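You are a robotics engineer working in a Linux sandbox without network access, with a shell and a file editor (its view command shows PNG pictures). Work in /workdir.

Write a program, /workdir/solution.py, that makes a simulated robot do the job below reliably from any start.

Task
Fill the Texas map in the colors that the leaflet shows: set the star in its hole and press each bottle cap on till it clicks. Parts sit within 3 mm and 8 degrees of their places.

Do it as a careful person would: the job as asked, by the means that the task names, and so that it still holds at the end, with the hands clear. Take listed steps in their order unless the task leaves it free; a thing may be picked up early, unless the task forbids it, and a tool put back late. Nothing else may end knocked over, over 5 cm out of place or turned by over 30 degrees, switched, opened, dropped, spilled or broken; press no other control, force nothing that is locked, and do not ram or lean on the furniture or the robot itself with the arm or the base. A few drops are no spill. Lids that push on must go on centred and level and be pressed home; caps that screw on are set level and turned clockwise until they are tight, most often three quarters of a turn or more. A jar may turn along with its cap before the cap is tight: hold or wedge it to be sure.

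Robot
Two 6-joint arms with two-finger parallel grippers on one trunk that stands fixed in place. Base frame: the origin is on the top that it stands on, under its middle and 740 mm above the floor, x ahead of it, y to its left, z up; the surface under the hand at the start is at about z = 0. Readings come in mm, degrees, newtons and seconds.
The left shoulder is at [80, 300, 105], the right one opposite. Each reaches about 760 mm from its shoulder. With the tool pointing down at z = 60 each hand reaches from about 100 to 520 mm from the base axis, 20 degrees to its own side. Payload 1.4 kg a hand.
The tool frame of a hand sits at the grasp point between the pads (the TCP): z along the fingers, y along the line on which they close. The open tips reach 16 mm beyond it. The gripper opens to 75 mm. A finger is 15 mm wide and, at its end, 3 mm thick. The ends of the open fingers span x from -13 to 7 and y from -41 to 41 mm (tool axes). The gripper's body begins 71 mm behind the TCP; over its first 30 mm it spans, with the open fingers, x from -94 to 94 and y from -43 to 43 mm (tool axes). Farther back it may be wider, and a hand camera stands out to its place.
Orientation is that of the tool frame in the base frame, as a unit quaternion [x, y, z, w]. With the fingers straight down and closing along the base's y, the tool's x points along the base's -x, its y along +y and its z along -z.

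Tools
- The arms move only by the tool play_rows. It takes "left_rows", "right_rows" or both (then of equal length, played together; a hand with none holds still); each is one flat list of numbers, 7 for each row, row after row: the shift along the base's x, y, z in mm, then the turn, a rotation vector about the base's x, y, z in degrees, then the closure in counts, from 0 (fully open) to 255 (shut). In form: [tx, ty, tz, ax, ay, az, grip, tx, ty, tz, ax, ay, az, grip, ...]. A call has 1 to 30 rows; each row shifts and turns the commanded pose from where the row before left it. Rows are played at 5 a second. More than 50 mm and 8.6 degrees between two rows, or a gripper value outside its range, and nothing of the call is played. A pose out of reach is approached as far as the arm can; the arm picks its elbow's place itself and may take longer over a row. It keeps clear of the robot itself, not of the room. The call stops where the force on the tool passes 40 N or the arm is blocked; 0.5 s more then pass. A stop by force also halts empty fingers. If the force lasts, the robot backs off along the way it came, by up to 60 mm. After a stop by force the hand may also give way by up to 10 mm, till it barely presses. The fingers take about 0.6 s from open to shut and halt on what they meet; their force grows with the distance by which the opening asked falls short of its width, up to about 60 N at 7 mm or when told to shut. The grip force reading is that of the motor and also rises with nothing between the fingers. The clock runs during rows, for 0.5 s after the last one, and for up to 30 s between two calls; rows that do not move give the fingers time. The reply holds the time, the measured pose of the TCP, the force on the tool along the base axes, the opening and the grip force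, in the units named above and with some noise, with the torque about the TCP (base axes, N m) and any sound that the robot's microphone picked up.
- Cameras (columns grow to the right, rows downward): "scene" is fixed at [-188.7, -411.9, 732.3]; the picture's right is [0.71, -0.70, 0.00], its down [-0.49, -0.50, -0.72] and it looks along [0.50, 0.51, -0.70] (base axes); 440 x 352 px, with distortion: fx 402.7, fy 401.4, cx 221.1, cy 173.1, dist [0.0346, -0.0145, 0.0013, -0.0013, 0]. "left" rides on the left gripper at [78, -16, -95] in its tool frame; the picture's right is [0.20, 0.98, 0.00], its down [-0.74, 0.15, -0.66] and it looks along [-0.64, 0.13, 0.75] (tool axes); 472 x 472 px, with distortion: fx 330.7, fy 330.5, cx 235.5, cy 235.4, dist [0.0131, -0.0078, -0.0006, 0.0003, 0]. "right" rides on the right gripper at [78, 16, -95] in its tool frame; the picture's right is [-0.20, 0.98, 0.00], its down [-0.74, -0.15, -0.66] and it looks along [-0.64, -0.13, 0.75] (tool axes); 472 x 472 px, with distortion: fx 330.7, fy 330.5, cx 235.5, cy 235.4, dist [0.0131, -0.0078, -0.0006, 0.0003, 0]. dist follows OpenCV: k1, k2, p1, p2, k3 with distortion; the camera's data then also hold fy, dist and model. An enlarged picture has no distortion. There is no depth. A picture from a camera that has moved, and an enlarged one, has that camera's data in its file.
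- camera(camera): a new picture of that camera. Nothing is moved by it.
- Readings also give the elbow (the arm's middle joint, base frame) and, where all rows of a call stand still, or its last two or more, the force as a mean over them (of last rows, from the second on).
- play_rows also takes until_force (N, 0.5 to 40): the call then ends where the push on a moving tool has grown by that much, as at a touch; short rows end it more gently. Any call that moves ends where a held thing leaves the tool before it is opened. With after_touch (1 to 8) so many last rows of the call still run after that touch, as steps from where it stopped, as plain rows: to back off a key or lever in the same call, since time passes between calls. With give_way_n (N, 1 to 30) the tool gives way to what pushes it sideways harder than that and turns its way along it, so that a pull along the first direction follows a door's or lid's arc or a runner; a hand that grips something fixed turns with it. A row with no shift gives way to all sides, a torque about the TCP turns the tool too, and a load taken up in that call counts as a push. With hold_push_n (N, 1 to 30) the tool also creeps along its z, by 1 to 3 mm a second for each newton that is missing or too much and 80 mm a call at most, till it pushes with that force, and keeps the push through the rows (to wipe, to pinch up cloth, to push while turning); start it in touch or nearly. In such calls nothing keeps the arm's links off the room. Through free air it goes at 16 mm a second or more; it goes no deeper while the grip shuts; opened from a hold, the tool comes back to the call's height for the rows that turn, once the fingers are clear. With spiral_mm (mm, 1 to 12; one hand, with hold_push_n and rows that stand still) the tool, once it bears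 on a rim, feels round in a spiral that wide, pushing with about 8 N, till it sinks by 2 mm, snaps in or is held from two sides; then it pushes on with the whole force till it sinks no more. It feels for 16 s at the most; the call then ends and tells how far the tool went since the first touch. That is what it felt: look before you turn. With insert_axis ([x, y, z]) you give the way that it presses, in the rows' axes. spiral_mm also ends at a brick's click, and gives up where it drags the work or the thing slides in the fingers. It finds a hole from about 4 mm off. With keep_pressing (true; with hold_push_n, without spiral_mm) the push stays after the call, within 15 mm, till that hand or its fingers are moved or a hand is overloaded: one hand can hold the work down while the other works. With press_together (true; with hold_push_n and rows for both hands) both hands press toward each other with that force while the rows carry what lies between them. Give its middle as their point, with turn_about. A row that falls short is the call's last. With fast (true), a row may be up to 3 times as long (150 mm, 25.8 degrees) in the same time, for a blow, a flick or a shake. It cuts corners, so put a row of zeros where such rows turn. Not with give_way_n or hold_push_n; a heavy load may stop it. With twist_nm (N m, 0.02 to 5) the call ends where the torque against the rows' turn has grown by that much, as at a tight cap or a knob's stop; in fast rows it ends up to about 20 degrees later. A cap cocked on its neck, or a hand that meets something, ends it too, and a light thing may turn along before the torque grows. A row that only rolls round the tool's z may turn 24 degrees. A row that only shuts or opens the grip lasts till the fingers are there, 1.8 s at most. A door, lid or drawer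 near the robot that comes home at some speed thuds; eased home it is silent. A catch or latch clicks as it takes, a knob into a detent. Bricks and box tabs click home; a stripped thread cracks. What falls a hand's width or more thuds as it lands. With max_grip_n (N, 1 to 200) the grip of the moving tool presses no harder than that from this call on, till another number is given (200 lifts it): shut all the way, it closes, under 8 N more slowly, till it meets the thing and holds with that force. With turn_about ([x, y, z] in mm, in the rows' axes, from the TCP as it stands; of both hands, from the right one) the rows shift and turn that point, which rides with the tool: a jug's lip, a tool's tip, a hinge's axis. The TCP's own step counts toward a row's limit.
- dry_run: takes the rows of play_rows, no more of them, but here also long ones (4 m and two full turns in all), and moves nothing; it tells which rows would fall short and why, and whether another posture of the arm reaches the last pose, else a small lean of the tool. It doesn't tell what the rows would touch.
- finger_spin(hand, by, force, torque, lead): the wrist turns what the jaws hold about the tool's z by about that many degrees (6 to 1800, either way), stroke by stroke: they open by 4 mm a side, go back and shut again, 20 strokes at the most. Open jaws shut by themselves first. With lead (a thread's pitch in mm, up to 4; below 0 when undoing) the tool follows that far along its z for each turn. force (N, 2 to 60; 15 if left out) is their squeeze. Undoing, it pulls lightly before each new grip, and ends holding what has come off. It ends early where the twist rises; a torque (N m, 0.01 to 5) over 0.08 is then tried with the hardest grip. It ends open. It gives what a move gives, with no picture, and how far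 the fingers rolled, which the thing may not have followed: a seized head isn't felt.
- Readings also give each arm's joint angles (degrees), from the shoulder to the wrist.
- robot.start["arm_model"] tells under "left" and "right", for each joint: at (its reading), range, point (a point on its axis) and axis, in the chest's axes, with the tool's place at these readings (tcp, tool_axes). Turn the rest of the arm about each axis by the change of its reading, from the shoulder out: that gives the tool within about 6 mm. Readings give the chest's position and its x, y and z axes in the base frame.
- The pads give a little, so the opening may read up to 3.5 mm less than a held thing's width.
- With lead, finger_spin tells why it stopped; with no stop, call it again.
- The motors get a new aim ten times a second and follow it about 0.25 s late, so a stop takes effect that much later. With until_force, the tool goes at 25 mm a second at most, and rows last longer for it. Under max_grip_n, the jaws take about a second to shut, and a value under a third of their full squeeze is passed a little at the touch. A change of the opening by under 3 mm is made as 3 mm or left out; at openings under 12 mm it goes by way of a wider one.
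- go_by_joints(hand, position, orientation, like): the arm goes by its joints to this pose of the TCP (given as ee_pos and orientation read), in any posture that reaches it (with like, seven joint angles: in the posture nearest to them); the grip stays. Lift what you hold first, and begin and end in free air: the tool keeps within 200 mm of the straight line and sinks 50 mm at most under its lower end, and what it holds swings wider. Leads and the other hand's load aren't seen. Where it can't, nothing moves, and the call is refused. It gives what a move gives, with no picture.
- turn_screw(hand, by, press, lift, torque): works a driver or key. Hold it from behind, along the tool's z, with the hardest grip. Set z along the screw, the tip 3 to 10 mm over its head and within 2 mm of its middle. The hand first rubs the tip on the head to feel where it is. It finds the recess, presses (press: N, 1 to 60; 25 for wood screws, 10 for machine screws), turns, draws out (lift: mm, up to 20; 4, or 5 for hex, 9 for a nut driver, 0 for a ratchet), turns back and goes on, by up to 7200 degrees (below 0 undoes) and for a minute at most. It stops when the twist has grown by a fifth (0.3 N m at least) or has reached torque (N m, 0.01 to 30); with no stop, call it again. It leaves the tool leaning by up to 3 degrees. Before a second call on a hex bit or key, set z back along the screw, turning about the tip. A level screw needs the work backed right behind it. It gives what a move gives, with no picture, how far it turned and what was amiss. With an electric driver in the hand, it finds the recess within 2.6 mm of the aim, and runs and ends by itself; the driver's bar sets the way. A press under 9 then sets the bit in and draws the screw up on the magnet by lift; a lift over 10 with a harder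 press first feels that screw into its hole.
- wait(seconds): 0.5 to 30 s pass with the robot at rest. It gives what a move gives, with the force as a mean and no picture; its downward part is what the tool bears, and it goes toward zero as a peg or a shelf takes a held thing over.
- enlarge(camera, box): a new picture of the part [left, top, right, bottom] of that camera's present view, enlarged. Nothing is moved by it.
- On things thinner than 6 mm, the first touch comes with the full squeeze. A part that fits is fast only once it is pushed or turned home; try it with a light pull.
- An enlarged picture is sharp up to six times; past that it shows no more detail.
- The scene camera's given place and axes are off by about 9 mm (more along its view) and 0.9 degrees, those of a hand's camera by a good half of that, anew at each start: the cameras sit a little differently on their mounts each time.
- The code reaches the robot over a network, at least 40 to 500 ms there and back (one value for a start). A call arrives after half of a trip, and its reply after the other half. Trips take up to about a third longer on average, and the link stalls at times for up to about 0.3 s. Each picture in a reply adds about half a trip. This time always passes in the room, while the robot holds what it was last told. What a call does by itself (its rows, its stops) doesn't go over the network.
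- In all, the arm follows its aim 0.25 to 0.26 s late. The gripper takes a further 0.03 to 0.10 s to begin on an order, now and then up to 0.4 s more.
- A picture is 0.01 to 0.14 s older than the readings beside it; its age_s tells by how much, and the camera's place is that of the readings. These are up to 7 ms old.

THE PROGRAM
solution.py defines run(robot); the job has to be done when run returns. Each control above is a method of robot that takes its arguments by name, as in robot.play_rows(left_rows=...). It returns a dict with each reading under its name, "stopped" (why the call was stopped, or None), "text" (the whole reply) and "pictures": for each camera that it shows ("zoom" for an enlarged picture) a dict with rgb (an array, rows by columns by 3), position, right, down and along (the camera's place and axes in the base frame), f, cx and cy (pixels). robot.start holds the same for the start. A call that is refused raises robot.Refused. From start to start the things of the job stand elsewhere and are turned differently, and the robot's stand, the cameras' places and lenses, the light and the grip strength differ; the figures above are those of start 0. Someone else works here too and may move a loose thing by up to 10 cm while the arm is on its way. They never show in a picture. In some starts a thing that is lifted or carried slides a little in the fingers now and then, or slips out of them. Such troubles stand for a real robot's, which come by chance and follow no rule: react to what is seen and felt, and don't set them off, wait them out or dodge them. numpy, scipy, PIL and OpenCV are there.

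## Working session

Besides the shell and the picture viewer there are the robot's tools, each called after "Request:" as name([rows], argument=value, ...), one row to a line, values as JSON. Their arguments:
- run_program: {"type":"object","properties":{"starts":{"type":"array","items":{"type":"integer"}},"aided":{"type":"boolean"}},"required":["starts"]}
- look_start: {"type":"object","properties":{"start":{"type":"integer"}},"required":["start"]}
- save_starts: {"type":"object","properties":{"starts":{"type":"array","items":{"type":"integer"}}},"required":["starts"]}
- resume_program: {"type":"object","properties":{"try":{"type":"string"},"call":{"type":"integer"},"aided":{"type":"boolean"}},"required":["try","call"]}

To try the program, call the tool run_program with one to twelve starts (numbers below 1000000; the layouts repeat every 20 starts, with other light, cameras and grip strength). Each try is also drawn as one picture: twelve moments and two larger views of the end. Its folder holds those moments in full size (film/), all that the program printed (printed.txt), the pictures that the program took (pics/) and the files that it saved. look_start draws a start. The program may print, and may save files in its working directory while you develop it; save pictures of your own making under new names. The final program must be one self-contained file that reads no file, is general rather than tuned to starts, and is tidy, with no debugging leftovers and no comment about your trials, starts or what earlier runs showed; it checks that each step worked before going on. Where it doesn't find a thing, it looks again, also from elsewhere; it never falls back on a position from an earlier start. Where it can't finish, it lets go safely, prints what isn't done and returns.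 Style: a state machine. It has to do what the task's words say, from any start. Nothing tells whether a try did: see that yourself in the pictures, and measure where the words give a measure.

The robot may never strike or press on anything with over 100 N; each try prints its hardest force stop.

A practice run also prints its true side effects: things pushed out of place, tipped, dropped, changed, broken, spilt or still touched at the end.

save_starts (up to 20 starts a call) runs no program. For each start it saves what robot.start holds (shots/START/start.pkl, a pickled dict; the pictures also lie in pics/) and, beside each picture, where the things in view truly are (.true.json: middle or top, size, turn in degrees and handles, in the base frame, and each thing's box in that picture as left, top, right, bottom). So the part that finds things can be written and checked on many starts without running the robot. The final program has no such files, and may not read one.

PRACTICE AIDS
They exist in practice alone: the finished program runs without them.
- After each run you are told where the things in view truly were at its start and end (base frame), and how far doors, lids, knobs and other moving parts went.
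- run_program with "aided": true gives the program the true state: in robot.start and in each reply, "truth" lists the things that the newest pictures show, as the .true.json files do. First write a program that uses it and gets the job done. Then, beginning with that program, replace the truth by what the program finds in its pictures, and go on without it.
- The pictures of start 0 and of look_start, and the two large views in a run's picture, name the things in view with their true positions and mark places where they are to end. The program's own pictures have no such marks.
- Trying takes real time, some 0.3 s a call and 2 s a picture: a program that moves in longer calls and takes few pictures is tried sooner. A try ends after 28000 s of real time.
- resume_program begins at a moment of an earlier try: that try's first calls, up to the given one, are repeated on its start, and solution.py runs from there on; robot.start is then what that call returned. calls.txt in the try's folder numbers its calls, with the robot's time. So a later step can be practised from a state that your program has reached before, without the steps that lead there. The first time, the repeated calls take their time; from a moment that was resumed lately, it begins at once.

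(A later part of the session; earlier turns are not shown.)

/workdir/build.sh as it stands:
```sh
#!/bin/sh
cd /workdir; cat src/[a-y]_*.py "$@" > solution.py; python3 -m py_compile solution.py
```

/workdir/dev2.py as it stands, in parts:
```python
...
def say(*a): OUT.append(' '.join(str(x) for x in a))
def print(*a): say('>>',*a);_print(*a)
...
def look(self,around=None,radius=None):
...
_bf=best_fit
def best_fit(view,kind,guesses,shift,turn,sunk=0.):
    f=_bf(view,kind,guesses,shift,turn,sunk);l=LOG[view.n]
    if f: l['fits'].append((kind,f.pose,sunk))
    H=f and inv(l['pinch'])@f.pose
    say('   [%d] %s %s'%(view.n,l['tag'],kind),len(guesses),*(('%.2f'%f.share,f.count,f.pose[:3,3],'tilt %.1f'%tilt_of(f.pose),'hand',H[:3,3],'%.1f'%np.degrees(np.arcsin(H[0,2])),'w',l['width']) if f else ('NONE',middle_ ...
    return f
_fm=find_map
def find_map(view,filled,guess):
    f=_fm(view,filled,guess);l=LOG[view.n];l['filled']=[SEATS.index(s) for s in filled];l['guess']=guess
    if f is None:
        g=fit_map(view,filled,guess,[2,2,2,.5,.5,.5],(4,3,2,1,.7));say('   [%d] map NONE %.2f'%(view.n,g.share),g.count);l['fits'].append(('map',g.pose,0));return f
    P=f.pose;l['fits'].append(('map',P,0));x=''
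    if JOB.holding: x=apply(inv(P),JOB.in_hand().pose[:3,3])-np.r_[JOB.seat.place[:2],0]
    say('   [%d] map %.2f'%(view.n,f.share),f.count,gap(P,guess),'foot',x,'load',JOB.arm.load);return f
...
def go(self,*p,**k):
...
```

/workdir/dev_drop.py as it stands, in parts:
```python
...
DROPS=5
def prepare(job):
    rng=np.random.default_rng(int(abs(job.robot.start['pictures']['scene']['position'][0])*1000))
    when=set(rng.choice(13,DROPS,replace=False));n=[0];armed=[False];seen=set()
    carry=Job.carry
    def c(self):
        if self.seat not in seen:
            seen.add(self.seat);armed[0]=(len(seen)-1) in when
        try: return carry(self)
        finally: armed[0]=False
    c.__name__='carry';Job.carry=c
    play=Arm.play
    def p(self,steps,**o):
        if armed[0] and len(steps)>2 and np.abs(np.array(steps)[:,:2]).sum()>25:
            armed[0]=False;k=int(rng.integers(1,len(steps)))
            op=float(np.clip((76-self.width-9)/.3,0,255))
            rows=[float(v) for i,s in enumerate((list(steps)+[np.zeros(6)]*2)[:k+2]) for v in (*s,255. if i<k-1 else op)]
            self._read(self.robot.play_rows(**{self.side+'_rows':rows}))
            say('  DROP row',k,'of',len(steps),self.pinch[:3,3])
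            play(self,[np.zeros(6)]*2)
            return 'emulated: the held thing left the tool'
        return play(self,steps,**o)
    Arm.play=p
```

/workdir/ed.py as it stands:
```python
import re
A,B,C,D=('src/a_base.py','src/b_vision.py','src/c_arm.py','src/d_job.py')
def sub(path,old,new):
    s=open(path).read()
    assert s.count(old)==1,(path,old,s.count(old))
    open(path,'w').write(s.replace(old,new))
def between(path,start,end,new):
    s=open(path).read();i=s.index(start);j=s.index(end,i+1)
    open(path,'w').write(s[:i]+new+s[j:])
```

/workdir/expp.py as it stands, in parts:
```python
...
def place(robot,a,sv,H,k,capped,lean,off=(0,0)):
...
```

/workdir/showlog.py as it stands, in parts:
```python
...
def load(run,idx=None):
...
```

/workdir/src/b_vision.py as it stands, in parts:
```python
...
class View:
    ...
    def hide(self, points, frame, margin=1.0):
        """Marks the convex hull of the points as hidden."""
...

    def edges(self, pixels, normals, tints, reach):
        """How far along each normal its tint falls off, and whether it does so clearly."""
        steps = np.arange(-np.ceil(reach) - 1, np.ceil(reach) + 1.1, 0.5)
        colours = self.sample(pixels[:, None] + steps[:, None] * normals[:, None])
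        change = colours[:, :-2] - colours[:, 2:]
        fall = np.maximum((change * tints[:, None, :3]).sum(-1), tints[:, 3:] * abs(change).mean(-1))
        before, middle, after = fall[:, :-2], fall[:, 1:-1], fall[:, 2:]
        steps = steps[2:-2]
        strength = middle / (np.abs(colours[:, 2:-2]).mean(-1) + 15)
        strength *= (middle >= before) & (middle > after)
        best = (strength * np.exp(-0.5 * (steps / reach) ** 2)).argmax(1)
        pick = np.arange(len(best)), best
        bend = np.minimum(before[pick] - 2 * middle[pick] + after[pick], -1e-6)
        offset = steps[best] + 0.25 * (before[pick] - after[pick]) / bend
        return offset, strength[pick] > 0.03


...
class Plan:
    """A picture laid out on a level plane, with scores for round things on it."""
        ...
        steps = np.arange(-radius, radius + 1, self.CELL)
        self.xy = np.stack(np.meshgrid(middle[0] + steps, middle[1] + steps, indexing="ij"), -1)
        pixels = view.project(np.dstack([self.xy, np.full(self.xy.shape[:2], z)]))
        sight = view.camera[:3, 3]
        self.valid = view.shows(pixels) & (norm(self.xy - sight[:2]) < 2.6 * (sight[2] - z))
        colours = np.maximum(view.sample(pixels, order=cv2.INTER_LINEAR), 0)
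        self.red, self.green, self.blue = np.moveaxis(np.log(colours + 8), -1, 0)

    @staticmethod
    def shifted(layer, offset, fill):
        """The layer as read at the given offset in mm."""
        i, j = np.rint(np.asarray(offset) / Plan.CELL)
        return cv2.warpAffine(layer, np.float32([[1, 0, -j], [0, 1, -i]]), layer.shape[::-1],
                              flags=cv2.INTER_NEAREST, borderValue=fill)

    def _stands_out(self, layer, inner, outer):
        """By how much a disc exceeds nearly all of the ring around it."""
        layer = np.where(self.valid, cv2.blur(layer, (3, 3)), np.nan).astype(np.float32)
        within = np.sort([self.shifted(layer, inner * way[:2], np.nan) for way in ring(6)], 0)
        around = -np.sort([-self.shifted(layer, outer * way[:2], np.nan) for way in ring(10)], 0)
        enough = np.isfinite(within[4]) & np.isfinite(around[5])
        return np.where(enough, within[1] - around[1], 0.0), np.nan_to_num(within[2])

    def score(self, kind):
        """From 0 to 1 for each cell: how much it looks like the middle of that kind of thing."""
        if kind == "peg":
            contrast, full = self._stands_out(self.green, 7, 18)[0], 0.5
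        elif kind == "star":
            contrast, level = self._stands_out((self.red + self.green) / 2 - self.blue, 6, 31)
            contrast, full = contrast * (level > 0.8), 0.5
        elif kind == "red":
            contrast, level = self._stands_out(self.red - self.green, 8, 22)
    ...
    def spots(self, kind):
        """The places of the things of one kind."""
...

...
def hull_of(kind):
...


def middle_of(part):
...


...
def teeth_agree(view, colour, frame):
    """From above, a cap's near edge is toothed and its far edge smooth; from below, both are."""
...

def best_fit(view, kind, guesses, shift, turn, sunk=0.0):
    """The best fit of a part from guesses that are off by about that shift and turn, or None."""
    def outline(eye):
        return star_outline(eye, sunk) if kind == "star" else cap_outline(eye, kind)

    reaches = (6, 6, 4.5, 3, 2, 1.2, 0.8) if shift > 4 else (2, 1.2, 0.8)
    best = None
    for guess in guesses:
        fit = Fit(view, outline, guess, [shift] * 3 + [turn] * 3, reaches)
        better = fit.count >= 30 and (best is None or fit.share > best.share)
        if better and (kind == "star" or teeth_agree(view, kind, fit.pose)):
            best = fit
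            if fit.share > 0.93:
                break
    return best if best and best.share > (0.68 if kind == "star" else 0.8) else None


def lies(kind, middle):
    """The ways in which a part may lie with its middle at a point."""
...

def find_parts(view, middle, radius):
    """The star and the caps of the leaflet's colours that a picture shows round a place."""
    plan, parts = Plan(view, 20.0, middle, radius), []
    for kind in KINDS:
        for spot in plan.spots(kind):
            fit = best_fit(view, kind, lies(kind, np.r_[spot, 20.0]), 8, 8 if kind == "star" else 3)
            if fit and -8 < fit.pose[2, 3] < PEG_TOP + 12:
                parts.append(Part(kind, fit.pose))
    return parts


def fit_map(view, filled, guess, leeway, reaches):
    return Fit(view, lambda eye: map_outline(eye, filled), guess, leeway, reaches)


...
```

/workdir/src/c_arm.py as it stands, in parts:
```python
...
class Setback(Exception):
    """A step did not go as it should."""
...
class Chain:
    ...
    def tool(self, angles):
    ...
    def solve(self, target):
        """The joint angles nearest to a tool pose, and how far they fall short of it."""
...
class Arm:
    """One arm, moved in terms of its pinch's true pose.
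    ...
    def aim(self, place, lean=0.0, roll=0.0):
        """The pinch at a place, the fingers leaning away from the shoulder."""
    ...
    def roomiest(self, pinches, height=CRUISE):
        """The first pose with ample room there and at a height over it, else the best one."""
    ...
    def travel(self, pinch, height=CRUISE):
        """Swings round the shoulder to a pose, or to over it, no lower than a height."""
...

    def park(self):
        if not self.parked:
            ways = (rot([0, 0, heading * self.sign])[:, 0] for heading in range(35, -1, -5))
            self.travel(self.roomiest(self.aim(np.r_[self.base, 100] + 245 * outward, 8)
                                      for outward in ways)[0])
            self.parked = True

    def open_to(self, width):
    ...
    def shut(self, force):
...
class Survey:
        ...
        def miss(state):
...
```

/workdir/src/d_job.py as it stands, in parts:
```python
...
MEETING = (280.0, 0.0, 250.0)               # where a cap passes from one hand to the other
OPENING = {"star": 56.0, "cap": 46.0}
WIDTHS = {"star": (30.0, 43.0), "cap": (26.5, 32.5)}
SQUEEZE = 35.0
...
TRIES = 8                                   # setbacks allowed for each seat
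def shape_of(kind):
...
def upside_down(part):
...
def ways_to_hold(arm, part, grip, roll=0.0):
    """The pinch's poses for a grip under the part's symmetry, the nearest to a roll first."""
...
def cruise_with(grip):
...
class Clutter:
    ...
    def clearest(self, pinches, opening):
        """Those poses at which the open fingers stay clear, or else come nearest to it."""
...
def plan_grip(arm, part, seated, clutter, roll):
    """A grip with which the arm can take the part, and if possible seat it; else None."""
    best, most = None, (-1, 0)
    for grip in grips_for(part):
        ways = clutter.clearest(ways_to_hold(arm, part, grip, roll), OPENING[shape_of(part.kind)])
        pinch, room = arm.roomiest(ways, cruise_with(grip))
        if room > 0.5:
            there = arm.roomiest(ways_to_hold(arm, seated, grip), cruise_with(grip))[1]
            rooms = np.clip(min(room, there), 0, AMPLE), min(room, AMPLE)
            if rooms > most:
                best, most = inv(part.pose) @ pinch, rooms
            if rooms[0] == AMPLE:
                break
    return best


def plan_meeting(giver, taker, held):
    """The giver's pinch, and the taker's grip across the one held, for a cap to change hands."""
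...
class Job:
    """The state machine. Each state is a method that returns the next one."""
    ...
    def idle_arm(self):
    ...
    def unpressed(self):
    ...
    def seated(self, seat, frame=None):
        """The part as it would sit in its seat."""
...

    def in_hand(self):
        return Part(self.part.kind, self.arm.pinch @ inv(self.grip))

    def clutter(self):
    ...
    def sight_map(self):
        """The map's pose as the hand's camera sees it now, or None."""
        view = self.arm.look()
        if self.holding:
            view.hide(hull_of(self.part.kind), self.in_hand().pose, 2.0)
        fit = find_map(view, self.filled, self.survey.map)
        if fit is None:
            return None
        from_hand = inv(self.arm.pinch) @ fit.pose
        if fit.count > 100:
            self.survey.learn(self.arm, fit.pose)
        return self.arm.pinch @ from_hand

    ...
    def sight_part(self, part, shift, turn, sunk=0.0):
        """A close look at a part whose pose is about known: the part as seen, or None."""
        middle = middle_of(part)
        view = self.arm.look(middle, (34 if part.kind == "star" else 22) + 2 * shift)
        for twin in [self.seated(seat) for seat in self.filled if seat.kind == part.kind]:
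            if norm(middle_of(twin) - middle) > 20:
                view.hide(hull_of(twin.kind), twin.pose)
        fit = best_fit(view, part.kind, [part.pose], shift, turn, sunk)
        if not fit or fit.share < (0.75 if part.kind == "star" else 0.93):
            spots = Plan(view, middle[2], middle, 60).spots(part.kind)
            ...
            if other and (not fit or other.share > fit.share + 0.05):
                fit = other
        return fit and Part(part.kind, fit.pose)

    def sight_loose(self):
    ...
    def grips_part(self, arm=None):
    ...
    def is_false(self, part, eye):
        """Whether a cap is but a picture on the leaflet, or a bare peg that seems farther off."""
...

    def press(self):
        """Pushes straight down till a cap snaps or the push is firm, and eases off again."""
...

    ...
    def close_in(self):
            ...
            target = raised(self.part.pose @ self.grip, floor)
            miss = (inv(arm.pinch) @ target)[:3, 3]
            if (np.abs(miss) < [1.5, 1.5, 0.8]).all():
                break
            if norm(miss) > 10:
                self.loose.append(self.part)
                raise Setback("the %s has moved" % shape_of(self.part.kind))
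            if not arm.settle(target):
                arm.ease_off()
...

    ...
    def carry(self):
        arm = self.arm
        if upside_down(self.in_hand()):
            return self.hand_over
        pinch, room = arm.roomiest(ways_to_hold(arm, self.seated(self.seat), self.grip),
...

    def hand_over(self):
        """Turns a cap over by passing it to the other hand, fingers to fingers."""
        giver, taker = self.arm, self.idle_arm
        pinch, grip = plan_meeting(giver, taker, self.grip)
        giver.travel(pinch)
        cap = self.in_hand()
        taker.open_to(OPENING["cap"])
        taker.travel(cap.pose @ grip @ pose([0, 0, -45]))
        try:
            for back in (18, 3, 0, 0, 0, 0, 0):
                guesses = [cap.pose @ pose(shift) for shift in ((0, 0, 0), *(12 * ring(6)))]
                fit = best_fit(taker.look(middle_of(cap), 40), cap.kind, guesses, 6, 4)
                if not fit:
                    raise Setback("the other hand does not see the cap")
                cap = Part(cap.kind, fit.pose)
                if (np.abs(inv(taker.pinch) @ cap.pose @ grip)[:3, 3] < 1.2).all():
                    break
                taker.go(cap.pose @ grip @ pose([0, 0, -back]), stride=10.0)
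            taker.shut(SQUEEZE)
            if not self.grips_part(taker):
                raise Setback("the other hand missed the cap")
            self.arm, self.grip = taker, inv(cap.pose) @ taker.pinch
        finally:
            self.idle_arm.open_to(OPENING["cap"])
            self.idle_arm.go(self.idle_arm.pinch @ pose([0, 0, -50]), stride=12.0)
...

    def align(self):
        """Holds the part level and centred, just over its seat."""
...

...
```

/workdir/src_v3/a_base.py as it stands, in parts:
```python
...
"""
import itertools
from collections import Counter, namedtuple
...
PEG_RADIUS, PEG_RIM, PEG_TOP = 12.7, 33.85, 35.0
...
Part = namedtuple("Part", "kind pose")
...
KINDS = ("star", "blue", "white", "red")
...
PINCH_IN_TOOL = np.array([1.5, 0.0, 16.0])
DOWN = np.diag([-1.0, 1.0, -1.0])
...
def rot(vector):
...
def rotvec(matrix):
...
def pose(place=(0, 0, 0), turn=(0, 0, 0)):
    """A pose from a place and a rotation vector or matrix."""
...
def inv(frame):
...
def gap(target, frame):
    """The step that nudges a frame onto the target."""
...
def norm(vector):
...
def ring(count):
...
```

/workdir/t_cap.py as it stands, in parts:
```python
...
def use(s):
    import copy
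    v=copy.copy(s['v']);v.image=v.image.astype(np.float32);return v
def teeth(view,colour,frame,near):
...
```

```bash
cd /workdir && cat > t_first.py <<'E'
import re,sys,glob,numpy as np
V=[]
for f in glob.glob('runs/02[2-3]*/trace.txt'):
    L=open(f).read().split('\n')
    for i,l in enumerate(L):
        if l.startswith('close_in'):
            m=re.match(r'\s+\[(\d+)\] zoom (\w+) \d+ [\d.]+ \d+ \[.*?\] tilt [\d.]+ hand \[(.*?)\] (\S+) w',L[i+1])
            if m and m.group(2)!='star': V.append(np.array(m.group(3).split(),float))
V=np.array(V);print(len(V),V.mean(0),V.std(0),np.sort(abs(V[:,1]))[-8:],np.sort(V[:,2])[:5])
E
python3 t_first.py
```

```text
193 [ 0.69792746 -0.08134715  3.39481865] [1.40029451 1.1574334  1.02171962] [2.7 2.7 2.9 2.9 3.1 3.2 3.2 3.6] [-3.1  0.5  1.1  1.1  1.3]
```

```bash
cd /workdir && python3 - <<'E'
from ed import *
sub(C,'    def park(self):','''    def swing(self, pinch):
        """Moves along a straight line in the joints' angles, for great turns of the wrist."""
        in_tool = pose(PINCH_IN_TOOL)
        start, finish = (self.chain.solve(end @ inv(in_tool))[0] for end in (self.pinch, pinch))
        ways = np.linspace(start, finish, int(np.abs(finish - start).max() / 5) + 2)[1:-1]
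        self.go(*(self.chain.tool(angles) @ in_tool for angles in ways), pinch, stride=40.0)

    def park(self):''')
sub(D,'"cap": 46.0}','"cap": 41.0}')
between(D,'    def hand_over(self):','    def align(self):','''    def hand_over(self):
        """Turns a cap over by passing it to the other hand, fingers to fingers."""
        giver, taker = self.arm, self.idle_arm
        upright = {arm: arm.aim(np.multiply(WAITING, [1, arm.sign, 1]), 5) for arm in self.arms}
        pinch, grip = plan_meeting(giver, taker, self.grip)
        taker.open_to(OPENING["cap"] + 6)
        for arm in giver, taker:
            arm.travel(upright[arm])
        try:
            giver.swing(pinch)
            cap = self.meet(taker, self.in_hand(), grip)
            taker.shut(SQUEEZE)
            if not self.grips_part(taker):
                raise Setback("the other hand missed the cap")
            self.arm, self.grip = taker, inv(cap.pose) @ taker.pinch
        finally:
            self.idle_arm.open_to(OPENING["cap"])
            self.idle_arm.go(self.idle_arm.pinch @ pose([0, 0, -45]), stride=12.0)
            for arm in self.idle_arm, self.arm:
                arm.swing(upright[arm])
            self.idle_arm.park()
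        return self.carry

''')
sub(D,'''    def press(self):''','''    @staticmethod
    def meet(arm, cap, grip):
        """Brings open fingers round a cap that the other hand holds out; gives the cap as seen."""
        arm.swing(cap.pose @ grip @ pose([0, 0, -45]))
        for back in (18, 3, 0, 0, 0, 0, 0):
            guesses = [cap.pose @ pose(shift) for shift in ((0, 0, 0), *(12 * ring(6)))]
            fit = best_fit(arm.look(middle_of(cap), 40), cap.kind, guesses, 6, 4, by_teeth=False)
            if not fit:
                break
            cap = Part(cap.kind, fit.pose)
            if norm(gap(cap.pose @ grip, arm.pinch)[:3]) < 1.8:
                return cap
            arm.go(cap.pose @ grip @ pose([0, 0, -back]), stride=10.0)
        raise Setback("the other hand does not find the cap")

    def press(self):''')
sub(D,'''OPENING = {''','''WAITING = (310.0, 215.0, 130.0)             # where the left hand is before and after that
OPENING = {''')
sub(D,'''        if upside_down(self.in_hand()):
            return self.hand_over''','''        if self.grip[2, 2] > 0 and self.part.kind != "star":
            return self.hand_over''')
sub(B,'def best_fit(view, kind, guesses, shift, turn, sunk=0.0):','def best_fit(view, kind, guesses, shift, turn, sunk=0.0, by_teeth=True):')
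sub(B,'(kind == "star" or teeth_agree(view, kind, fit.pose))','(kind == "star" or not by_teeth or teeth_agree(view, kind, fit.pose))')
sub(D,'''                fit = other
        return fit and Part(part.kind, fit.pose)''','''                fit = other
        fit = fit or best_fit(view, part.kind, [part.pose], shift, turn, sunk, by_teeth=False)
        return fit and Part(part.kind, fit.pose)''')
sub(D,'''            if norm(miss) > 10:
''','''            if norm(miss) > 10 or norm(gap(target, arm.pinch)[3:]) > 12:
''')
sub(D,'''            miss = (inv(arm.pinch) @ target)[:3, 3]
            if (np.abs(miss) < [1.5, 1.5, 0.8]).all():
                break
            if norm(miss) > 10 or norm(gap(target, arm.pinch)[3:]) > 12:
                self.loose.append(self.part)
                raise Setback("the %s has moved" % shape_of(self.part.kind))
''','''            miss = inv(arm.pinch) @ target
            if norm(miss[:3, 3]) > 10 or norm(rotvec(miss)) > 12:
                self.loose.append(self.part)
                raise Setback("the %s does not lie as it seemed to" % shape_of(self.part.kind))
            if (np.abs(miss[:3, 3]) < [1.5, 1.5, 0.8]).all():
                break
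''')
sub(D,'''        ways = clutter.clearest(ways_to_hold(arm, part, grip, roll), OPENING[shape_of(part.kind)])
        pinch, room = arm.roomiest(ways, cruise_with(grip))
''','''        ways = [pinch for pinch in ways_to_hold(arm, part, grip, roll) if arm.room(pinch) > 0.5]
        ways = clutter.clearest(ways, OPENING[shape_of(part.kind)])
        pinch, room = arm.roomiest(ways, cruise_with(grip))
''')
between(B,'def find_parts(view','def fit_map(','''def find_parts(view, kind, middle, radius):
    """The parts of one kind that a picture shows round a place."""
    fits = [best_fit(view, kind, lies(kind, np.r_[spot, 20.0]), 8, 8 if kind == "star" else 3)
            for spot in Plan(view, 20.0, middle, radius).spots(kind)]
    return [Part(kind, fit.pose) for fit in fits if fit and -8 < fit.pose[2, 3] < PEG_TOP + 14]


''')
sub(D,'''        view = self.arm.look()
        for seat in self.filled:
            view.hide(hull_of(seat.kind), self.seated(seat).pose)
        seen = [part for part in find_parts(view, place, 150)
                if not self.is_false(part, view.camera[:3, 3])]
''','''        view = self.arm.look()
        seen = [part for kind in KINDS
                for part in find_parts(view.without(self.twins(kind)), kind, place, 150)
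                if not self.is_false(part, view.camera[:3, 3])]
''')
sub(D,'''        view = self.arm.look(middle, (34 if part.kind == "star" else 22) + 2 * shift)
        for twin in [self.seated(seat) for seat in self.filled if seat.kind == part.kind]:
            if norm(middle_of(twin) - middle) > 20:
                view.hide(hull_of(twin.kind), twin.pose)
''','''        view = self.arm.look(middle, (34 if part.kind == "star" else 22) + 2 * shift).without(
            twin for twin in self.twins(part.kind) if norm(middle_of(twin) - middle) > 20)
''')
sub(D,'''    def in_hand(self):''','''    def twins(self, kind):
        """The parts of a kind that sit on the map already."""
        return [self.seated(seat) for seat in self.filled if seat.kind == kind]

    def in_hand(self):''')
sub(A,'''    def edges(self''','''    def without(self, parts, margin=1.0):
        """The same view with some parts hidden."""
        view = copy.copy(self)
        view.hidden = self.hidden.copy()
        for part in parts:
            view.hide(hull_of(part.kind), part.pose, margin)
        return view

    def edges(self''') if 'def edges(self' in open(A).read() else sub(B,'''    def edges(self''','''    def without(self, parts, margin=1.0):
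        """The same view with some parts hidden."""
        view = copy.copy(self)
        view.hidden = self.hidden.copy()
        for part in parts:
            view.hide(hull_of(part.kind), part.pose, margin)
        return view

    def edges(self''')
sub(A,'import itertools','import copy\nimport itertools')
sub(D,'''        view = self.arm.look()
        if self.holding:
            view.hide(hull_of(self.part.kind), self.in_hand().pose, 2.0)
''','''        view = self.arm.look().without([self.in_hand()] if self.holding else [], 2.0)
''')
sub('dev2.py','''def best_fit(view,kind,guesses,shift,turn,sunk=0.):
    f=_bf(view,kind,guesses,shift,turn,sunk);l=LOG[view.n]''','''def best_fit(view,kind,guesses,shift,turn,sunk=0.,by_teeth=True):
    f=_bf(view,kind,guesses,shift,turn,sunk,by_teeth);l=LOG[view.n]
    if 'view' in l: l['view']=view
    kind0=kind''')
sub('dev2.py',"say('   [%d] %s %s'%(view.n,l['tag'],kind),len(guesses)","say('   [%d] %s %s'%(view.n,l['tag'],kind)+('' if by_teeth else '*'),len(guesses)")
sub('dev2.py',"f=_fm(view,filled,guess);l=LOG[view.n];","f=_fm(view,filled,guess);l=LOG[view.n];l['view']=view;")
E
cat > t_meet.py <<'E'
from lib import *
class R: pass
r=R();r.start=pickle.load(open('shots/0/start.pkl','rb'))
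L,Rr=Arm(r,'left'),Arm(r,'right')
def path(arm,a,b):
    T=pose(PINCH_IN_TOOL);s,f=(arm.chain.solve(e@inv(T))[0] for e in(a,b))
    return [arm.chain.tool(q)@T for q in np.linspace(s,f,12)],s,f
for giver,taker in((L,Rr),):
  for lean in(5,-6,20,30):
    held=pose([0,0,2],DOWN)@pose(turn=rot([0,0,40])@rot([0,-lean,0])@DOWN)
    p,g=plan_meeting(giver,taker,held);t=p@inv(held)@g
    print(lean,giver.room(p),taker.room(t),taker.room(t@pose([0,0,-45])))
    for arm,e in((giver,p),(taker,t@pose([0,0,-45])),(giver,p@pose([0,0,-45])),(taker,t)):
        P,s,f=path(arm,arm.aim(np.multiply(WAITING,[1,arm.sign,1]),5),e)
        Q=np.array([q[:3,3] for q in P]);cam=np.array([(q@arm.mount)[:3,3] for q in P])
        print('  ',s.round(),f.round(),'xyz',Q.min(0).round(),Q.max(0).round(),'cam z',cam[:,2].min().round(),'room',min(arm.room(q) for q in P).round())
E
python3 t_meet.py; ./build.sh dev2.py dev_drop.py
```

```text
5 13.064069089662027 8.237624170889665 6.6468381267087535
   [19.  3. 96. 76. 90.  0.] [ 28. -20. 137. -27.  28.   0.] xyz [280.   0. 123.] [365. 215. 250.] cam z 168.0 room 3.0
   [19.  3. 96. 76. 90. -0.] [ 16.  -8. 149. -65.  22. 103.] xyz [ 276. -215.  110.] [403. -30. 246.] cam z 185.0 room 3.0
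   [19.  3. 96. 76. 90.  0.] [ 18. -24. 140. -25.  18.   0.] xyz [280.  45. 124.] [364. 215. 250.] cam z 173.0 room 3.0
   [19.  3. 96. 76. 90. -0.] [ 25.  -5. 144. -59.  30.  99.] xyz [ 280. -215.  109.] [397.   8. 250.] cam z 183.0 room 3.0
-6 13.064069089662027 14.37441831665845 13.701964888288444
   [19.  3. 96. 76. 90.  0.] [ 28. -20. 137. -27.  28.   0.] xyz [280.   0. 123.] [365. 215. 250.] cam z 168.0 room 3.0
   [19.  3. 96. 76. 90. -0.] [ 16. -18. 136. -12.  22.  75.] xyz [ 276. -215.  123.] [351. -40. 255.] cam z 209.0 room 3.0
   [19.  3. 96. 76. 90.  0.] [ 18. -24. 140. -25.  18.   0.] xyz [280.  45. 124.] [364. 215. 250.] cam z 173.0 room 3.0
   [19.  3. 96. 76. 90. -0.] [ 25. -12. 134. -20.  31.  79.] xyz [ 280. -215.  119.] [359.   2. 250.] cam z 202.0 room 3.0
20 12.832744754250484 7.290054227946172 4.6997539944104005
   [19.  3. 96. 76. 90.  0.] [ 24.  -6. 137. -42.  24.  90.] xyz [280.  -5. 114.] [381. 215. 250.] cam z 194.0 room 3.0
   [19.  3. 96. 76. 90. -0.] [ 31. -42. 154. -28.  51.   4.] xyz [ 265. -215.  125.] [348. -41. 246.] cam z 160.0 room 3.0
   [19.  3. 96. 76. 90.  0.] [ 15.  -9. 140. -41.  15.  90.] xyz [280.  33. 116.] [382. 215. 250.] cam z 198.0 room 3.0
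   [19.  3. 96. 76. 90. -0.] [ 39. -31. 148. -33.  59.   3.] xyz [ 281. -215.  121.] [361.   2. 250.] cam z 156.0 room 3.0
30 12.832744754250484 6.630581936918716 4.080700423558071
   [19.  3. 96. 76. 90.  0.] [ 24.  -6. 137. -42.  24.  90.] xyz [280.  -5. 114.] [381. 215. 250.] cam z 194.0 room 3.0
   [19.  3. 96. 76. 90. -0.] [ 44. -49. 155. -21.  74.   1.] xyz [ 258. -215.  127.] [335. -37. 246.] cam z 159.0 room 3.0
   [19.  3. 96. 76. 90.  0.] [ 15.  -9. 140. -41.  15.  90.] xyz [280.  33. 116.] [382. 215. 250.] cam z 198.0 room 3.0
   [19.  3. 96. 76. 90. -0.] [ 48. -35. 150. -30.  78.   1.] xyz [ 281. -215.  121.] [356.   1. 250.] cam z 154.0 room 3.0
```

```bash
cd /workdir && python3 - <<'E'
from ed import *
sub(D,"WAITING = (310.0, 215.0, 130.0)","WAITING = (300.0, 215.0, 130.0)")
sub(D,"[1, arm.sign, 1]), 5) for arm","[1, arm.sign, 1]), 10) for arm")
sub('dev_drop.py',"when=set(rng.choice(13,DROPS,replace=False))","when=set(rng.choice(7,DROPS,replace=False)+1)")
open('dev_drop.py','a').write('''    ch=Job.choose
    def choose(self):
        if len(self.filled)>=8 and not self.unpressed() or sum(v>=TRIES for v in self.setbacks.values())>0: print('practice ends at',len(self.filled));return None
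        return ch(self)
    Job.choose=choose
''')
E
./build.sh dev2.py dev_drop.py
```

```text
(no output)
```

Request:
run_program(starts=[26,32,35,41,44], aided=true)

```text
start 26: the program ran to its end; ended at 458 s after 374 calls; force stops 1, the hardest at 42 N; side effects: none; picture: runs/026_start26/film.png
truly, at the start (base frame, mm): texas map board middle [305.0, -13.0, 17.0], turned 91.0 degrees; lone star middle [340.0, -354.0, 22.0], turned -138.0 degrees; red crown cap middle [220.0, 285.0, 20.0], turned -90.0 degrees; blue crown cap middle [220.0, 233.0, 20.0], turned -90.0 degrees; white crown cap middle [220.0, 181.0, 20.0], turned -90.0 degrees; blue crown cap middle [272.0, 285.0, 20.0], turned -90.0 degrees; white crown cap middle [272.0, 233.0, 20.0], turned -90.0 degrees; blue crown cap middle [272.0, 181.0, 20.0], turned -90.0 degrees; red crown cap middle [324.0, 233.0, 20.0], turned -90.0 degrees; white crown cap middle [220.0, -251.0, 20.0], turned -90.0 degrees; blue crown cap middle [220.0, -303.0, 20.0], turned -90.0 degrees; red crown cap middle [220.0, -355.0, 20.0], turned -90.0 degrees; blue crown cap middle [272.0, -303.0, 20.0], turned -90.0 degrees; white crown cap middle [272.0, -355.0, 20.0], turned -90.0 degrees; green crown cap middle [324.0, 285.0, 20.0], turned -90.0 degrees; green crown cap middle [272.0, -251.0, 20.0], turned -90.0 degrees
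truly, at the end (base frame, mm): texas map board middle [305.0, -13.0, 17.0], turned 91.0 degrees; lone star middle [315.0, 9.0, 29.0], turned -126.0 degrees; blue crown cap middle [239.0, 135.0, 3.0], turned 37.0 degrees; white crown cap middle [220.0, 182.0, 20.0], turned -90.0 degrees; blue crown cap middle [284.0, -52.0, 34.0], turned -141.0 degrees; white crown cap middle [272.0, 234.0, 20.0], turned -90.0 degrees; blue crown cap middle [238.0, -49.0, 34.0], turned -123.0 degrees; red crown cap middle [324.0, 234.0, 20.0], turned -90.0 degrees; white crown cap middle [220.0, -251.0, 20.0], turned -90.0 degrees; blue crown cap middle [313.0, -111.0, 34.0], turned -4.0 degrees; red crown cap middle [220.0, -355.0, 20.0], turned -90.0 degrees; blue crown cap middle [328.0, -63.0, 34.0], turned -48.0 degrees; white crown cap middle [272.0, -355.0, 20.0], turned -90.0 degrees; left peg board middle [272.0, 234.0, 10.0], turned -90.0 degrees; right peg board middle [272.0, -303.0, 10.0], turned -90.0 degrees; green crown cap middle [324.0, 286.0, 20.0], turned -90.0 degrees
set: star 1 of 13
setback in carry: emulated: the held thing left the tool
set: blue 2 of 13
set: blue 3 of 13
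setback in carry: emulated: the held thing left the tool
set: blue 4 of 13
set: blue 5 of 13
setback in carry: emulated: the held thing left the tool
setback in close_in: something is in the way of the fingers
setback in close_in: something is in the way of the fingers
setback in grasp: the fingers missed the cap
setback in close_in: the cap does not lie as it seemed to
setback in hand_over: stopped in row 5 (left hand): the held thing left the tool; the commanded pose is now the measured one
setback in close_in: something is in the way of the fingers
setback in close_in: stopped in row 7 (left hand): the force on the tool passed its limit at 42 N (the readings are from after the stop); the commanded pose is now the measured one
practice ends at 5

start 32: the program ran to its end; ended at 548 s after 423 calls; force stops 0; side effects: none; picture: runs/026_start32/film.png
truly, at the start (base frame, mm): texas map board middle [362.0, 23.0, 17.0], turned -92.0 degrees; lone star middle [388.0, -288.0, 22.0], turned 123.0 degrees; red crown cap middle [270.0, 335.0, 20.0], turned -90.0 degrees; blue crown cap middle [270.0, 283.0, 20.0], turned -90.0 degrees; white crown cap middle [270.0, 231.0, 20.0], turned -90.0 degrees; blue crown cap middle [322.0, 335.0, 20.0], turned -90.0 degrees; white crown cap middle [322.0, 283.0, 20.0], turned -90.0 degrees; blue crown cap middle [322.0, 231.0, 20.0], turned -90.0 degrees; red crown cap middle [374.0, 283.0, 20.0], turned -90.0 degrees; white crown cap middle [270.0, -201.0, 20.0], turned -90.0 degrees; blue crown cap middle [270.0, -253.0, 20.0], turned -90.0 degrees; red crown cap middle [270.0, -305.0, 20.0], turned -90.0 degrees; blue crown cap middle [322.0, -253.0, 20.0], turned -90.0 degrees; white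 crown cap middle [322.0, -305.0, 20.0], turned -90.0 degrees; green crown cap middle [374.0, 335.0, 20.0], turned -90.0 degrees; left peg board middle [322.0, 283.0, 10.0], turned -90.0 degrees
truly, at the end (base frame, mm): texas map board middle [363.0, 22.0, 17.0], turned -93.0 degrees; lone star middle [354.0, -3.0, 29.0], turned -164.0 degrees; red crown cap middle [270.0, 335.0, 20.0], turned -90.0 degrees; blue crown cap middle [433.0, 54.0, 34.0], turned -27.0 degrees; white crown cap middle [387.0, 94.0, 29.0], turned -104.0 degrees; blue crown cap middle [361.0, 120.0, 34.0], turned -135.0 degrees; white crown cap middle [409.0, -43.0, 34.0], turned -135.0 degrees; blue crown cap middle [387.0, 60.0, 34.0], turned -102.0 degrees; red crown cap middle [374.0, 283.0, 20.0], turned -90.0 degrees; white crown cap middle [270.0, -201.0, 20.0], turned -90.0 degrees; blue crown cap middle [481.0, 52.0, 34.0], turned 11.0 degrees; red crown cap middle [270.0, -305.0, 20.0], turned -90.0 degrees; blue crown cap middle [343.0, 73.0, 34.0], turned -77.0 degrees; white crown cap middle [322.0, -305.0, 20.0], turned -90.0 degrees; right peg board middle [322.0, -253.0, 10.0], turned -90.0 degrees; green crown cap middle [322.0, -201.0, 20.0], turned -90.0 degrees
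set: star 1 of 13
setback in carry: emulated: the held thing left the tool
setback in carry: emulated: the held thing left the tool
setback in carry: emulated: the held thing left the tool
set: blue 2 of 13
set: blue 3 of 13
set: blue 4 of 13
set: blue 5 of 13
setback in carry: emulated: the held thing left the tool
set: blue 6 of 13
set: white 7 of 13
setback in carry: emulated: the held thing left the tool
not found: 1 white
practice ends at 7

start 35: the program ran to its end; ended at 403 s after 269 calls; force stops 0; side effects: none; picture: runs/026_start35/film.png
truly, at the start (base frame, mm): texas map board middle [359.0, 22.0, 17.0], turned -95.0 degrees; lone star middle [387.0, -303.0, 22.0], turned -177.0 degrees; red crown cap middle [266.0, 341.0, 20.0], turned -89.0 degrees; blue crown cap middle [267.0, 289.0, 20.0], turned -89.0 degrees; white crown cap middle [269.0, 237.0, 20.0], turned -89.0 degrees; blue crown cap middle [318.0, 342.0, 20.0], turned -89.0 degrees; white crown cap middle [319.0, 290.0, 20.0], turned -89.0 degrees; blue crown cap middle [321.0, 238.0, 20.0], turned -89.0 degrees; red crown cap middle [371.0, 292.0, 20.0], turned -89.0 degrees; white crown cap middle [270.0, -201.0, 20.0], turned -90.0 degrees; blue crown cap middle [270.0, -253.0, 20.0], turned -90.0 degrees; red crown cap middle [270.0, -305.0, 20.0], turned -90.0 degrees; blue crown cap middle [322.0, -253.0, 20.0], turned -90.0 degrees; white crown cap middle [322.0, -305.0, 20.0], turned -90.0 degrees; green crown cap middle [370.0, 344.0, 20.0], turned -89.0 degrees; left peg board middle [319.0, 290.0, 10.0], turned -89.0 degrees
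truly, at the end (base frame, mm): texas map board middle [359.0, 22.0, 17.0], turned -95.0 degrees; lone star middle [351.0, -1.0, 29.0], turned -95.0 degrees; red crown cap middle [266.0, 341.0, 20.0], turned -89.0 degrees; blue crown cap middle [267.0, 289.0, 20.0], turned -89.0 degrees; white crown cap middle [269.0, 237.0, 20.0], turned -89.0 degrees; blue crown cap middle [361.0, 301.0, 22.0], turned -103.0 degrees; white crown cap middle [319.0, 290.0, 20.0], turned -89.0 degrees; blue crown cap middle [321.0, 238.0, 20.0], turned -89.0 degrees; red crown cap middle [371.0, 292.0, 20.0], turned -89.0 degrees; white crown cap middle [270.0, -201.0, 20.0], turned -90.0 degrees; blue crown cap middle [385.0, 59.0, 34.0], turned -27.0 degrees; red crown cap middle [270.0, -305.0, 20.0], turned -90.0 degrees; blue crown cap middle [478.0, 47.0, 34.0], turned -58.0 degrees; white crown cap middle [322.0, -305.0, 20.0], turned -90.0 degrees; right peg board middle [322.0, -253.0, 10.0], turned -90.0 degrees; green crown cap middle [322.0, -201.0, 20.0], turned -90.0 degrees
set: star 1 of 13
setback in carry: emulated: the held thing left the tool
set: blue 2 of 13
setback in carry: emulated: the held thing left the tool
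setback in carry: emulated: the held thing left the tool
set: blue 3 of 13
setback in carry: emulated: the held thing left the tool
not found: 1 red
practice ends at 3

start 41: the program ran to its end; ended at 339 s after 295 calls; force stops 0; side effects: none; picture: runs/026_start41/film.png
truly, at the start (base frame, mm): texas map board middle [345.0, -42.0, 17.0], turned -90.0 degrees; lone star middle [412.0, -251.0, 19.0], turned 138.0 degrees; red crown cap middle [277.0, 293.0, 20.0], turned -91.0 degrees; blue crown cap middle [276.0, 241.0, 20.0], turned -91.0 degrees; white crown cap middle [275.0, 189.0, 20.0], turned -91.0 degrees; blue crown cap middle [329.0, 292.0, 20.0], turned -91.0 degrees; white crown cap middle [328.0, 240.0, 20.0], turned -91.0 degrees; blue crown cap middle [327.0, 188.0, 20.0], turned -91.0 degrees; red crown cap middle [380.0, 239.0, 20.0], turned -91.0 degrees; white crown cap middle [270.0, -251.0, 20.0], turned -90.0 degrees; blue crown cap middle [270.0, -303.0, 20.0], turned -90.0 degrees; red crown cap middle [270.0, -355.0, 20.0], turned -90.0 degrees; blue crown cap middle [322.0, -303.0, 20.0], turned -90.0 degrees; white crown cap middle [322.0, -355.0, 20.0], turned -90.0 degrees; green crown cap middle [381.0, 291.0, 20.0], turned -91.0 degrees; green crown cap middle [322.0, -251.0, 20.0], turned -90.0 degrees
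truly, at the end (base frame, mm): texas map board middle [345.0, -42.0, 17.0], turned -90.0 degrees; lone star middle [338.0, -68.0, 29.0], turned -161.0 degrees; red crown cap middle [277.0, 293.0, 20.0], turned -91.0 degrees; white crown cap middle [270.0, -251.0, 20.0], turned -90.0 degrees; blue crown cap middle [428.0, -111.0, 15.0], turned -22.0 degrees; red crown cap middle [270.0, -355.0, 20.0], turned -90.0 degrees; blue crown cap middle [461.0, -6.0, 34.0], turned -49.0 degrees; white crown cap middle [322.0, -355.0, 20.0], turned -90.0 degrees; right peg board middle [322.0, -303.0, 10.0], turned -90.0 degrees; left peg board middle [328.0, 240.0, 10.0], turned -91.0 degrees; green crown cap middle [321.0, -252.0, 20.0], turned -92.0 degrees; linen caddy middle [237.0, 770.0, 24.0], turned -90.0 degrees
set: star 1 of 13
setback in carry: emulated: the held thing left the tool
set: blue 2 of 13
setback in carry: emulated: the held thing left the tool
not found: 1 blue
practice ends at 2

start 44: the program ran to its end; ended at 326 s after 266 calls; force stops 0; side effects: none; picture: runs/026_start44/film.png
truly, at the start (base frame, mm): texas map board middle [364.0, 2.0, 17.0], turned -88.0 degrees; lone star middle [402.0, -264.0, 22.0], turned 128.0 degrees; red crown cap middle [275.0, 339.0, 20.0], turned -93.0 degrees; blue crown cap middle [273.0, 287.0, 20.0], turned -93.0 degrees; white crown cap middle [270.0, 235.0, 20.0], turned -93.0 degrees; blue crown cap middle [327.0, 337.0, 20.0], turned -93.0 degrees; white crown cap middle [324.0, 285.0, 20.0], turned -93.0 degrees; blue crown cap middle [322.0, 233.0, 20.0], turned -93.0 degrees; red crown cap middle [376.0, 282.0, 20.0], turned -93.0 degrees; white crown cap middle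 [273.0, -212.0, 20.0], turned -84.0 degrees; blue crown cap middle [278.0, -263.0, 20.0], turned -84.0 degrees; red crown cap middle [283.0, -315.0, 20.0], turned -84.0 degrees; blue crown cap middle [330.0, -258.0, 20.0], turned -84.0 degrees; white crown cap middle [335.0, -310.0, 20.0], turned -84.0 degrees; green crown cap middle [379.0, 334.0, 20.0], turned -93.0 degrees; left peg board middle [324.0, 285.0, 10.0], turned -93.0 degrees
truly, at the end (base frame, mm): texas map board middle [365.0, 2.0, 17.0], turned -89.0 degrees; lone star middle [357.0, -23.0, 29.0], turned -161.0 degrees; red crown cap middle [275.0, 339.0, 20.0], turned -93.0 degrees; blue crown cap middle [273.0, 287.0, 20.0], turned -93.0 degrees; white crown cap middle [270.0, 235.0, 20.0], turned -93.0 degrees; blue crown cap middle [327.0, 337.0, 20.0], turned -93.0 degrees; white crown cap middle [324.0, 285.0, 20.0], turned -93.0 degrees; blue crown cap middle [322.0, 233.0, 20.0], turned -93.0 degrees; red crown cap middle [376.0, 282.0, 20.0], turned -93.0 degrees; white crown cap middle [273.0, -212.0, 20.0], turned -84.0 degrees; blue crown cap middle [437.0, 11.0, 29.0], turned -59.0 degrees; red crown cap middle [283.0, -315.0, 20.0], turned -84.0 degrees; blue crown cap middle [330.0, -258.0, 20.0], turned -84.0 degrees; white crown cap middle [335.0, -310.0, 20.0], turned -84.0 degrees; left peg board middle [324.0, 285.0, 10.0], turned -93.0 degrees; green crown cap middle [379.0, 334.0, 20.0], turned -93.0 degrees
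set: star 1 of 13
setback in carry: emulated: the held thing left the tool
setback in carry: emulated: the held thing left the tool
setback in close_in: the cap is not where it was
setback in close_in: the cap does not lie as it seemed to
setback in close_in: the cap is not where it was
setback in close_in: the cap does not lie as it seemed to
setback in close_in: the cap is not where it was
setback in close_in: the cap does not lie as it seemed to
setback in close_in: the cap is not where it was
practice ends at 1
```

```bash
cd /workdir; f(){ grep -v "choose\|take_stock\|misfit\| map 0\|NONE \[.* 20\. \]\|\] wide" | cut -c1-140; }; echo ==26; tac runs/026_start26/trace.txt | sed '/DROP/q' | tac | f | head -75; grep -c hand_over runs/026*/trace.txt
```

```text
==26
  DROP row 6 of 12 [230.4  30.6  53.9]
>> setback in carry: emulated: the held thing left the tool
recover #246 t=287 cpu=10 l 1 [229.7  30.8  53.2] lean 5 roll 6 load -0.6 w 0.0
approach #255 t=301 cpu=11 l 1 [236.4 138.1  88.9] lean 0 roll 1 load 0.9 w 73.6
   [92] zoom blue 1 1.00 105 [244.8 141.   16.4] tilt 145.9 hand [-11.7   2.2  37.7] 17.8 w 40.6
close_in #258 t=306 cpu=11 l 1 [242.  141.6  55.9] lean -16 roll -48 load 0.2 w 40.6
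   [93] zoom blue 1 1.00 105 [244.8 140.3  15.9] tilt 145.8 hand [-1.9 -0.8  2.7] 11.9 w 40.6
>> setback in close_in: something is in the way of the fingers
recover #266 t=315 cpu=11 l 1 [245.6 143.3  18.4] lean -22 roll -44 load 0.3 w 40.6
approach #272 t=326 cpu=12 l 1 [233.3 139.9  90. ] lean 0 roll 1 load -2.4 w 73.6
   [95] zoom blue 1 1.00 105 [244.7 141.7  16. ] tilt 146.0 hand [-9.6  0.2 36.9] 18.2 w 40.6
close_in #275 t=331 cpu=13 l 1 [243.8 141.   54. ] lean -16 roll -47 load 0.1 w 40.6
   [96] zoom blue 1 1.00 105 [245.2 140.7  15.8] tilt 145.9 hand [-3.  -1.5  1.5] 11.8 w 40.6
>> setback in close_in: something is in the way of the fingers
recover #282 t=338 cpu=13 l 1 [245.6 142.7  19.1] lean -23 roll -45 load -0.5 w 40.6
approach #288 t=349 cpu=14 l 1 [233.8 136.8  91.3] lean 0 roll 2 load -0.3 w 73.6
   [98] zoom blue 1 1.00 105 [245.5 140.9  15.9] tilt 146.0 hand [-12.7   0.5  36. ] 16.3 w 40.6
   [99] zoom blue 1 1.00 105 [245.5 142.1  16.4] tilt 145.7 hand [-9.5 -3.9 38.5] 17.3 w 40.6
close_in #293 t=357 cpu=14 l 1 [246.9 140.2  56.2] lean -17 roll -44 load 1.2 w 40.6
   [100] zoom blue 1 1.00 105 [245.4 141.2  15.7] tilt 145.8 hand [-0.9 -0.8  2.1] 16.6 w 40.6
   [101] zoom blue 1 1.00 105 [245.  140.5  15.3] tilt 145.9 hand [-1.8 -0.7 -0.3] 16.5 w 40.6
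   [102] zoom blue 1 1.00 105 [244.3 139.2  15.3] tilt 146.1 hand [-1.6 -0.5  0. ] 16.4 w 40.6
   [103] zoom blue 1 1.00 105 [244.6 138.6  15.2] tilt 146.2 hand [-0.5  0.3  1. ] 16.7 w 40.6
grasp #310 t=373 cpu=14 l 1 [244.2 138.8  16.3] lean -17 roll -43 load 0.3 w 40.6
       truth blue crown cap [240. 134.   3.] tilt 180
>> setback in grasp: the fingers missed the cap
recover #311 t=376 cpu=14 l 1 [242.8 139.9  17.8] lean -17 roll -43 load 2.6 w 0.0
       RESIDUAL #314 [-4.   8.1  6.2  2.2  0.8  0.1] [ 54.5  15.3 105.5  70.6 101.3 -29.5]
approach #318 t=384 cpu=15 l 1 [234.9 139.2  89.6] lean -0 roll 1 load 0.6 w 73.9
   [105] zoom blue 1 0.83 81 [241.5 130.5   4.4] tilt 5.6 hand [ 6.2 -1.5 51.5] -12.2 w 40.3
   [105] zoom blue 11 1.00 105 [241.  130.4   7.3] tilt 179.5 hand [ 6.3 -1.5 48.6] 6.6 w 40.3
   [106] zoom blue 1 1.00 105 [239.9 130.8   7.4] tilt 179.6 hand [ 6.2 -1.2 46.4] 5.3 w 40.3
close_in #323 t=392 cpu=15 l 1 [242.  130.3  54.2] lean 5 roll 8 load 0.6 w 40.3
       RESIDUAL #324 [  3.4  -1.6 -11.    0.2  -1.2   0.3] [ 41.7   3.  121.8  51.4  90.5   4.7]
   [107] zoom blue 1 1.00 105 [236.6 132.8   1.5] tilt 178.4 hand [ 1.9  0.6 17.7] 5.7 w 40.0
>> setback in close_in: the cap does not lie as it seemed to
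recover #325 t=394 cpu=15 l 1 [236.8 132.1  19.4] lean 4 roll 7 load 35.2 w 40.0
       RESIDUAL #326 [-3.5  3.  13.2  0.2  0.9  0.2] [ 42.    1.7 117.7  56.   90.9   4.7]
approach #326 t=396 cpu=15 l 1 [240.3 129.2  41.8] lean 5 roll 7 load -1.1 w 40.3
   [108] zoom blue 1 1.00 105 [240.6 131.5   8. ] tilt 179.1 hand [ 1.7  1.6 47.1] 6.0 w 40.3
close_in #329 t=400 cpu=15 l 1 [238.1 133.4  55.1] lean 5 roll -28 load 0.0 w 40.3
   [109] zoom blue 1 1.00 105 [240.8 131.4   7.3] tilt 178.0 hand [1.8 1.4 3.9] 6.3 w 40.3
   [110] zoom blue 1 0.99 104 [240.8 131.6   7.3] tilt 178.1 hand [ 1.  -0.3 -2.2] 7.1 w 40.3
grasp #335 t=406 cpu=16 l 1 [241.4 130.5   5.2] lean 5 roll -29 load 1.4 w 40.3
carry #336 t=407 cpu=16 l 1 [240.5 131.4   5.8] lean 5 roll -29 load -0.5 w 28.8
hand_over #336 t=407 cpu=16 l 1 [240.5 131.4   5.8] lean 5 roll -29 load -0.5 w 28.8
     #338 stopped in row 5 (left hand): the held thing left the tool; the commanded pose is now the measured one
>> setback in hand_over: stopped in row 5 (left hand): the held thing left the tool; the commanded pose is now the measured one
recover #338 t=411 cpu=16 l 1 [242.4 129.5  52.2] lean 6 roll -29 load -0.6 w 0.0
approach #344 t=417 cpu=16 l 1 [234.5 131.2  90.1] lean -0 roll 1 load -1.0 w 74.2
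   [112] zoom blue 1 0.81 75 [239.2 132.9   6. ] tilt 6.2 hand [-3.3  0.6 49.5] -0.2 w 40.6
   [112] zoom blue 11 0.95 72 [240.1 132.2   5.5] tilt 8.6 hand [-4.5  0.9 50. ] 11.4 w 40.6
   [113] zoom blue 1 0.86 85 [240.6 130.4   3.5] tilt 7.1 hand [10.9 -3.6 49.4] -19.8 w 40.6
   [113] zoom blue 11 1.00 105 [239.4 131.4   7.7] tilt 179.4 hand [11.4 -3.5 44.9] 13.3 w 40.6
   [114] zoom blue 1 1.00 105 [239.9 132.3   7.6] tilt 179.5 hand [ 5.1  0.4 47.4] 5.6 w 40.6
close_in #351 t=424 cpu=17 l 1 [239.9 131.   55.2] lean 5 roll -5 load -0.7 w 40.6
   [115] zoom blue 1 1.00 105 [239.6 131.7   6.2] tilt 179.2 hand [-1.9  0.1  6.1] 5.1 w 40.6
>> setback in close_in: something is in the way of the fingers
recover #360 t=435 cpu=17 l 1 [238.4 133.7  11.8] lean 5 roll -5 load 13.4 w 40.6
approach #367 t=446 cpu=17 l 1 [225.  132.1  89.7] lean -0 roll 1 load -1.1 w 73.6
   [117] zoom blue 1 NONE [240.  132.    5.9]
   [117] zoom blue 11 1.00 105 [239.7 131.6   7.5] tilt 179.5 hand [ 8.9  0.1 46.2] 11.6 w 40.3
   [118] zoom blue 1 1.00 105 [239.9 130.4   7.2] tilt 179.6 hand [ 7.1  0.5 47.4] 5.1 w 40.3
close_in #372 t=453 cpu=18 l 1 [242.9 130.5  55.1] lean 5 roll 55 load -0.9 w 40.3
     #373 stopped in row 7 (left hand): the force on the tool passed its limit at 42 N (the readings are from after the stop); the commanded
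>> setback in close_in: stopped in row 7 (left hand): the force on the tool passed its limit at 42 N (the readings are from after the stop);
recover #373 t=456 cpu=18 l 1 [239.9 130.6  25.5] lean 5 roll 55 load 4.0 w 40.0
>> practice ends at 5
runs/026_start26/trace.txt:2
runs/026_start32/trace.txt:0
runs/026_start35/trace.txt:0
runs/026_start41/trace.txt:0
runs/026_start44/trace.txt:0
```

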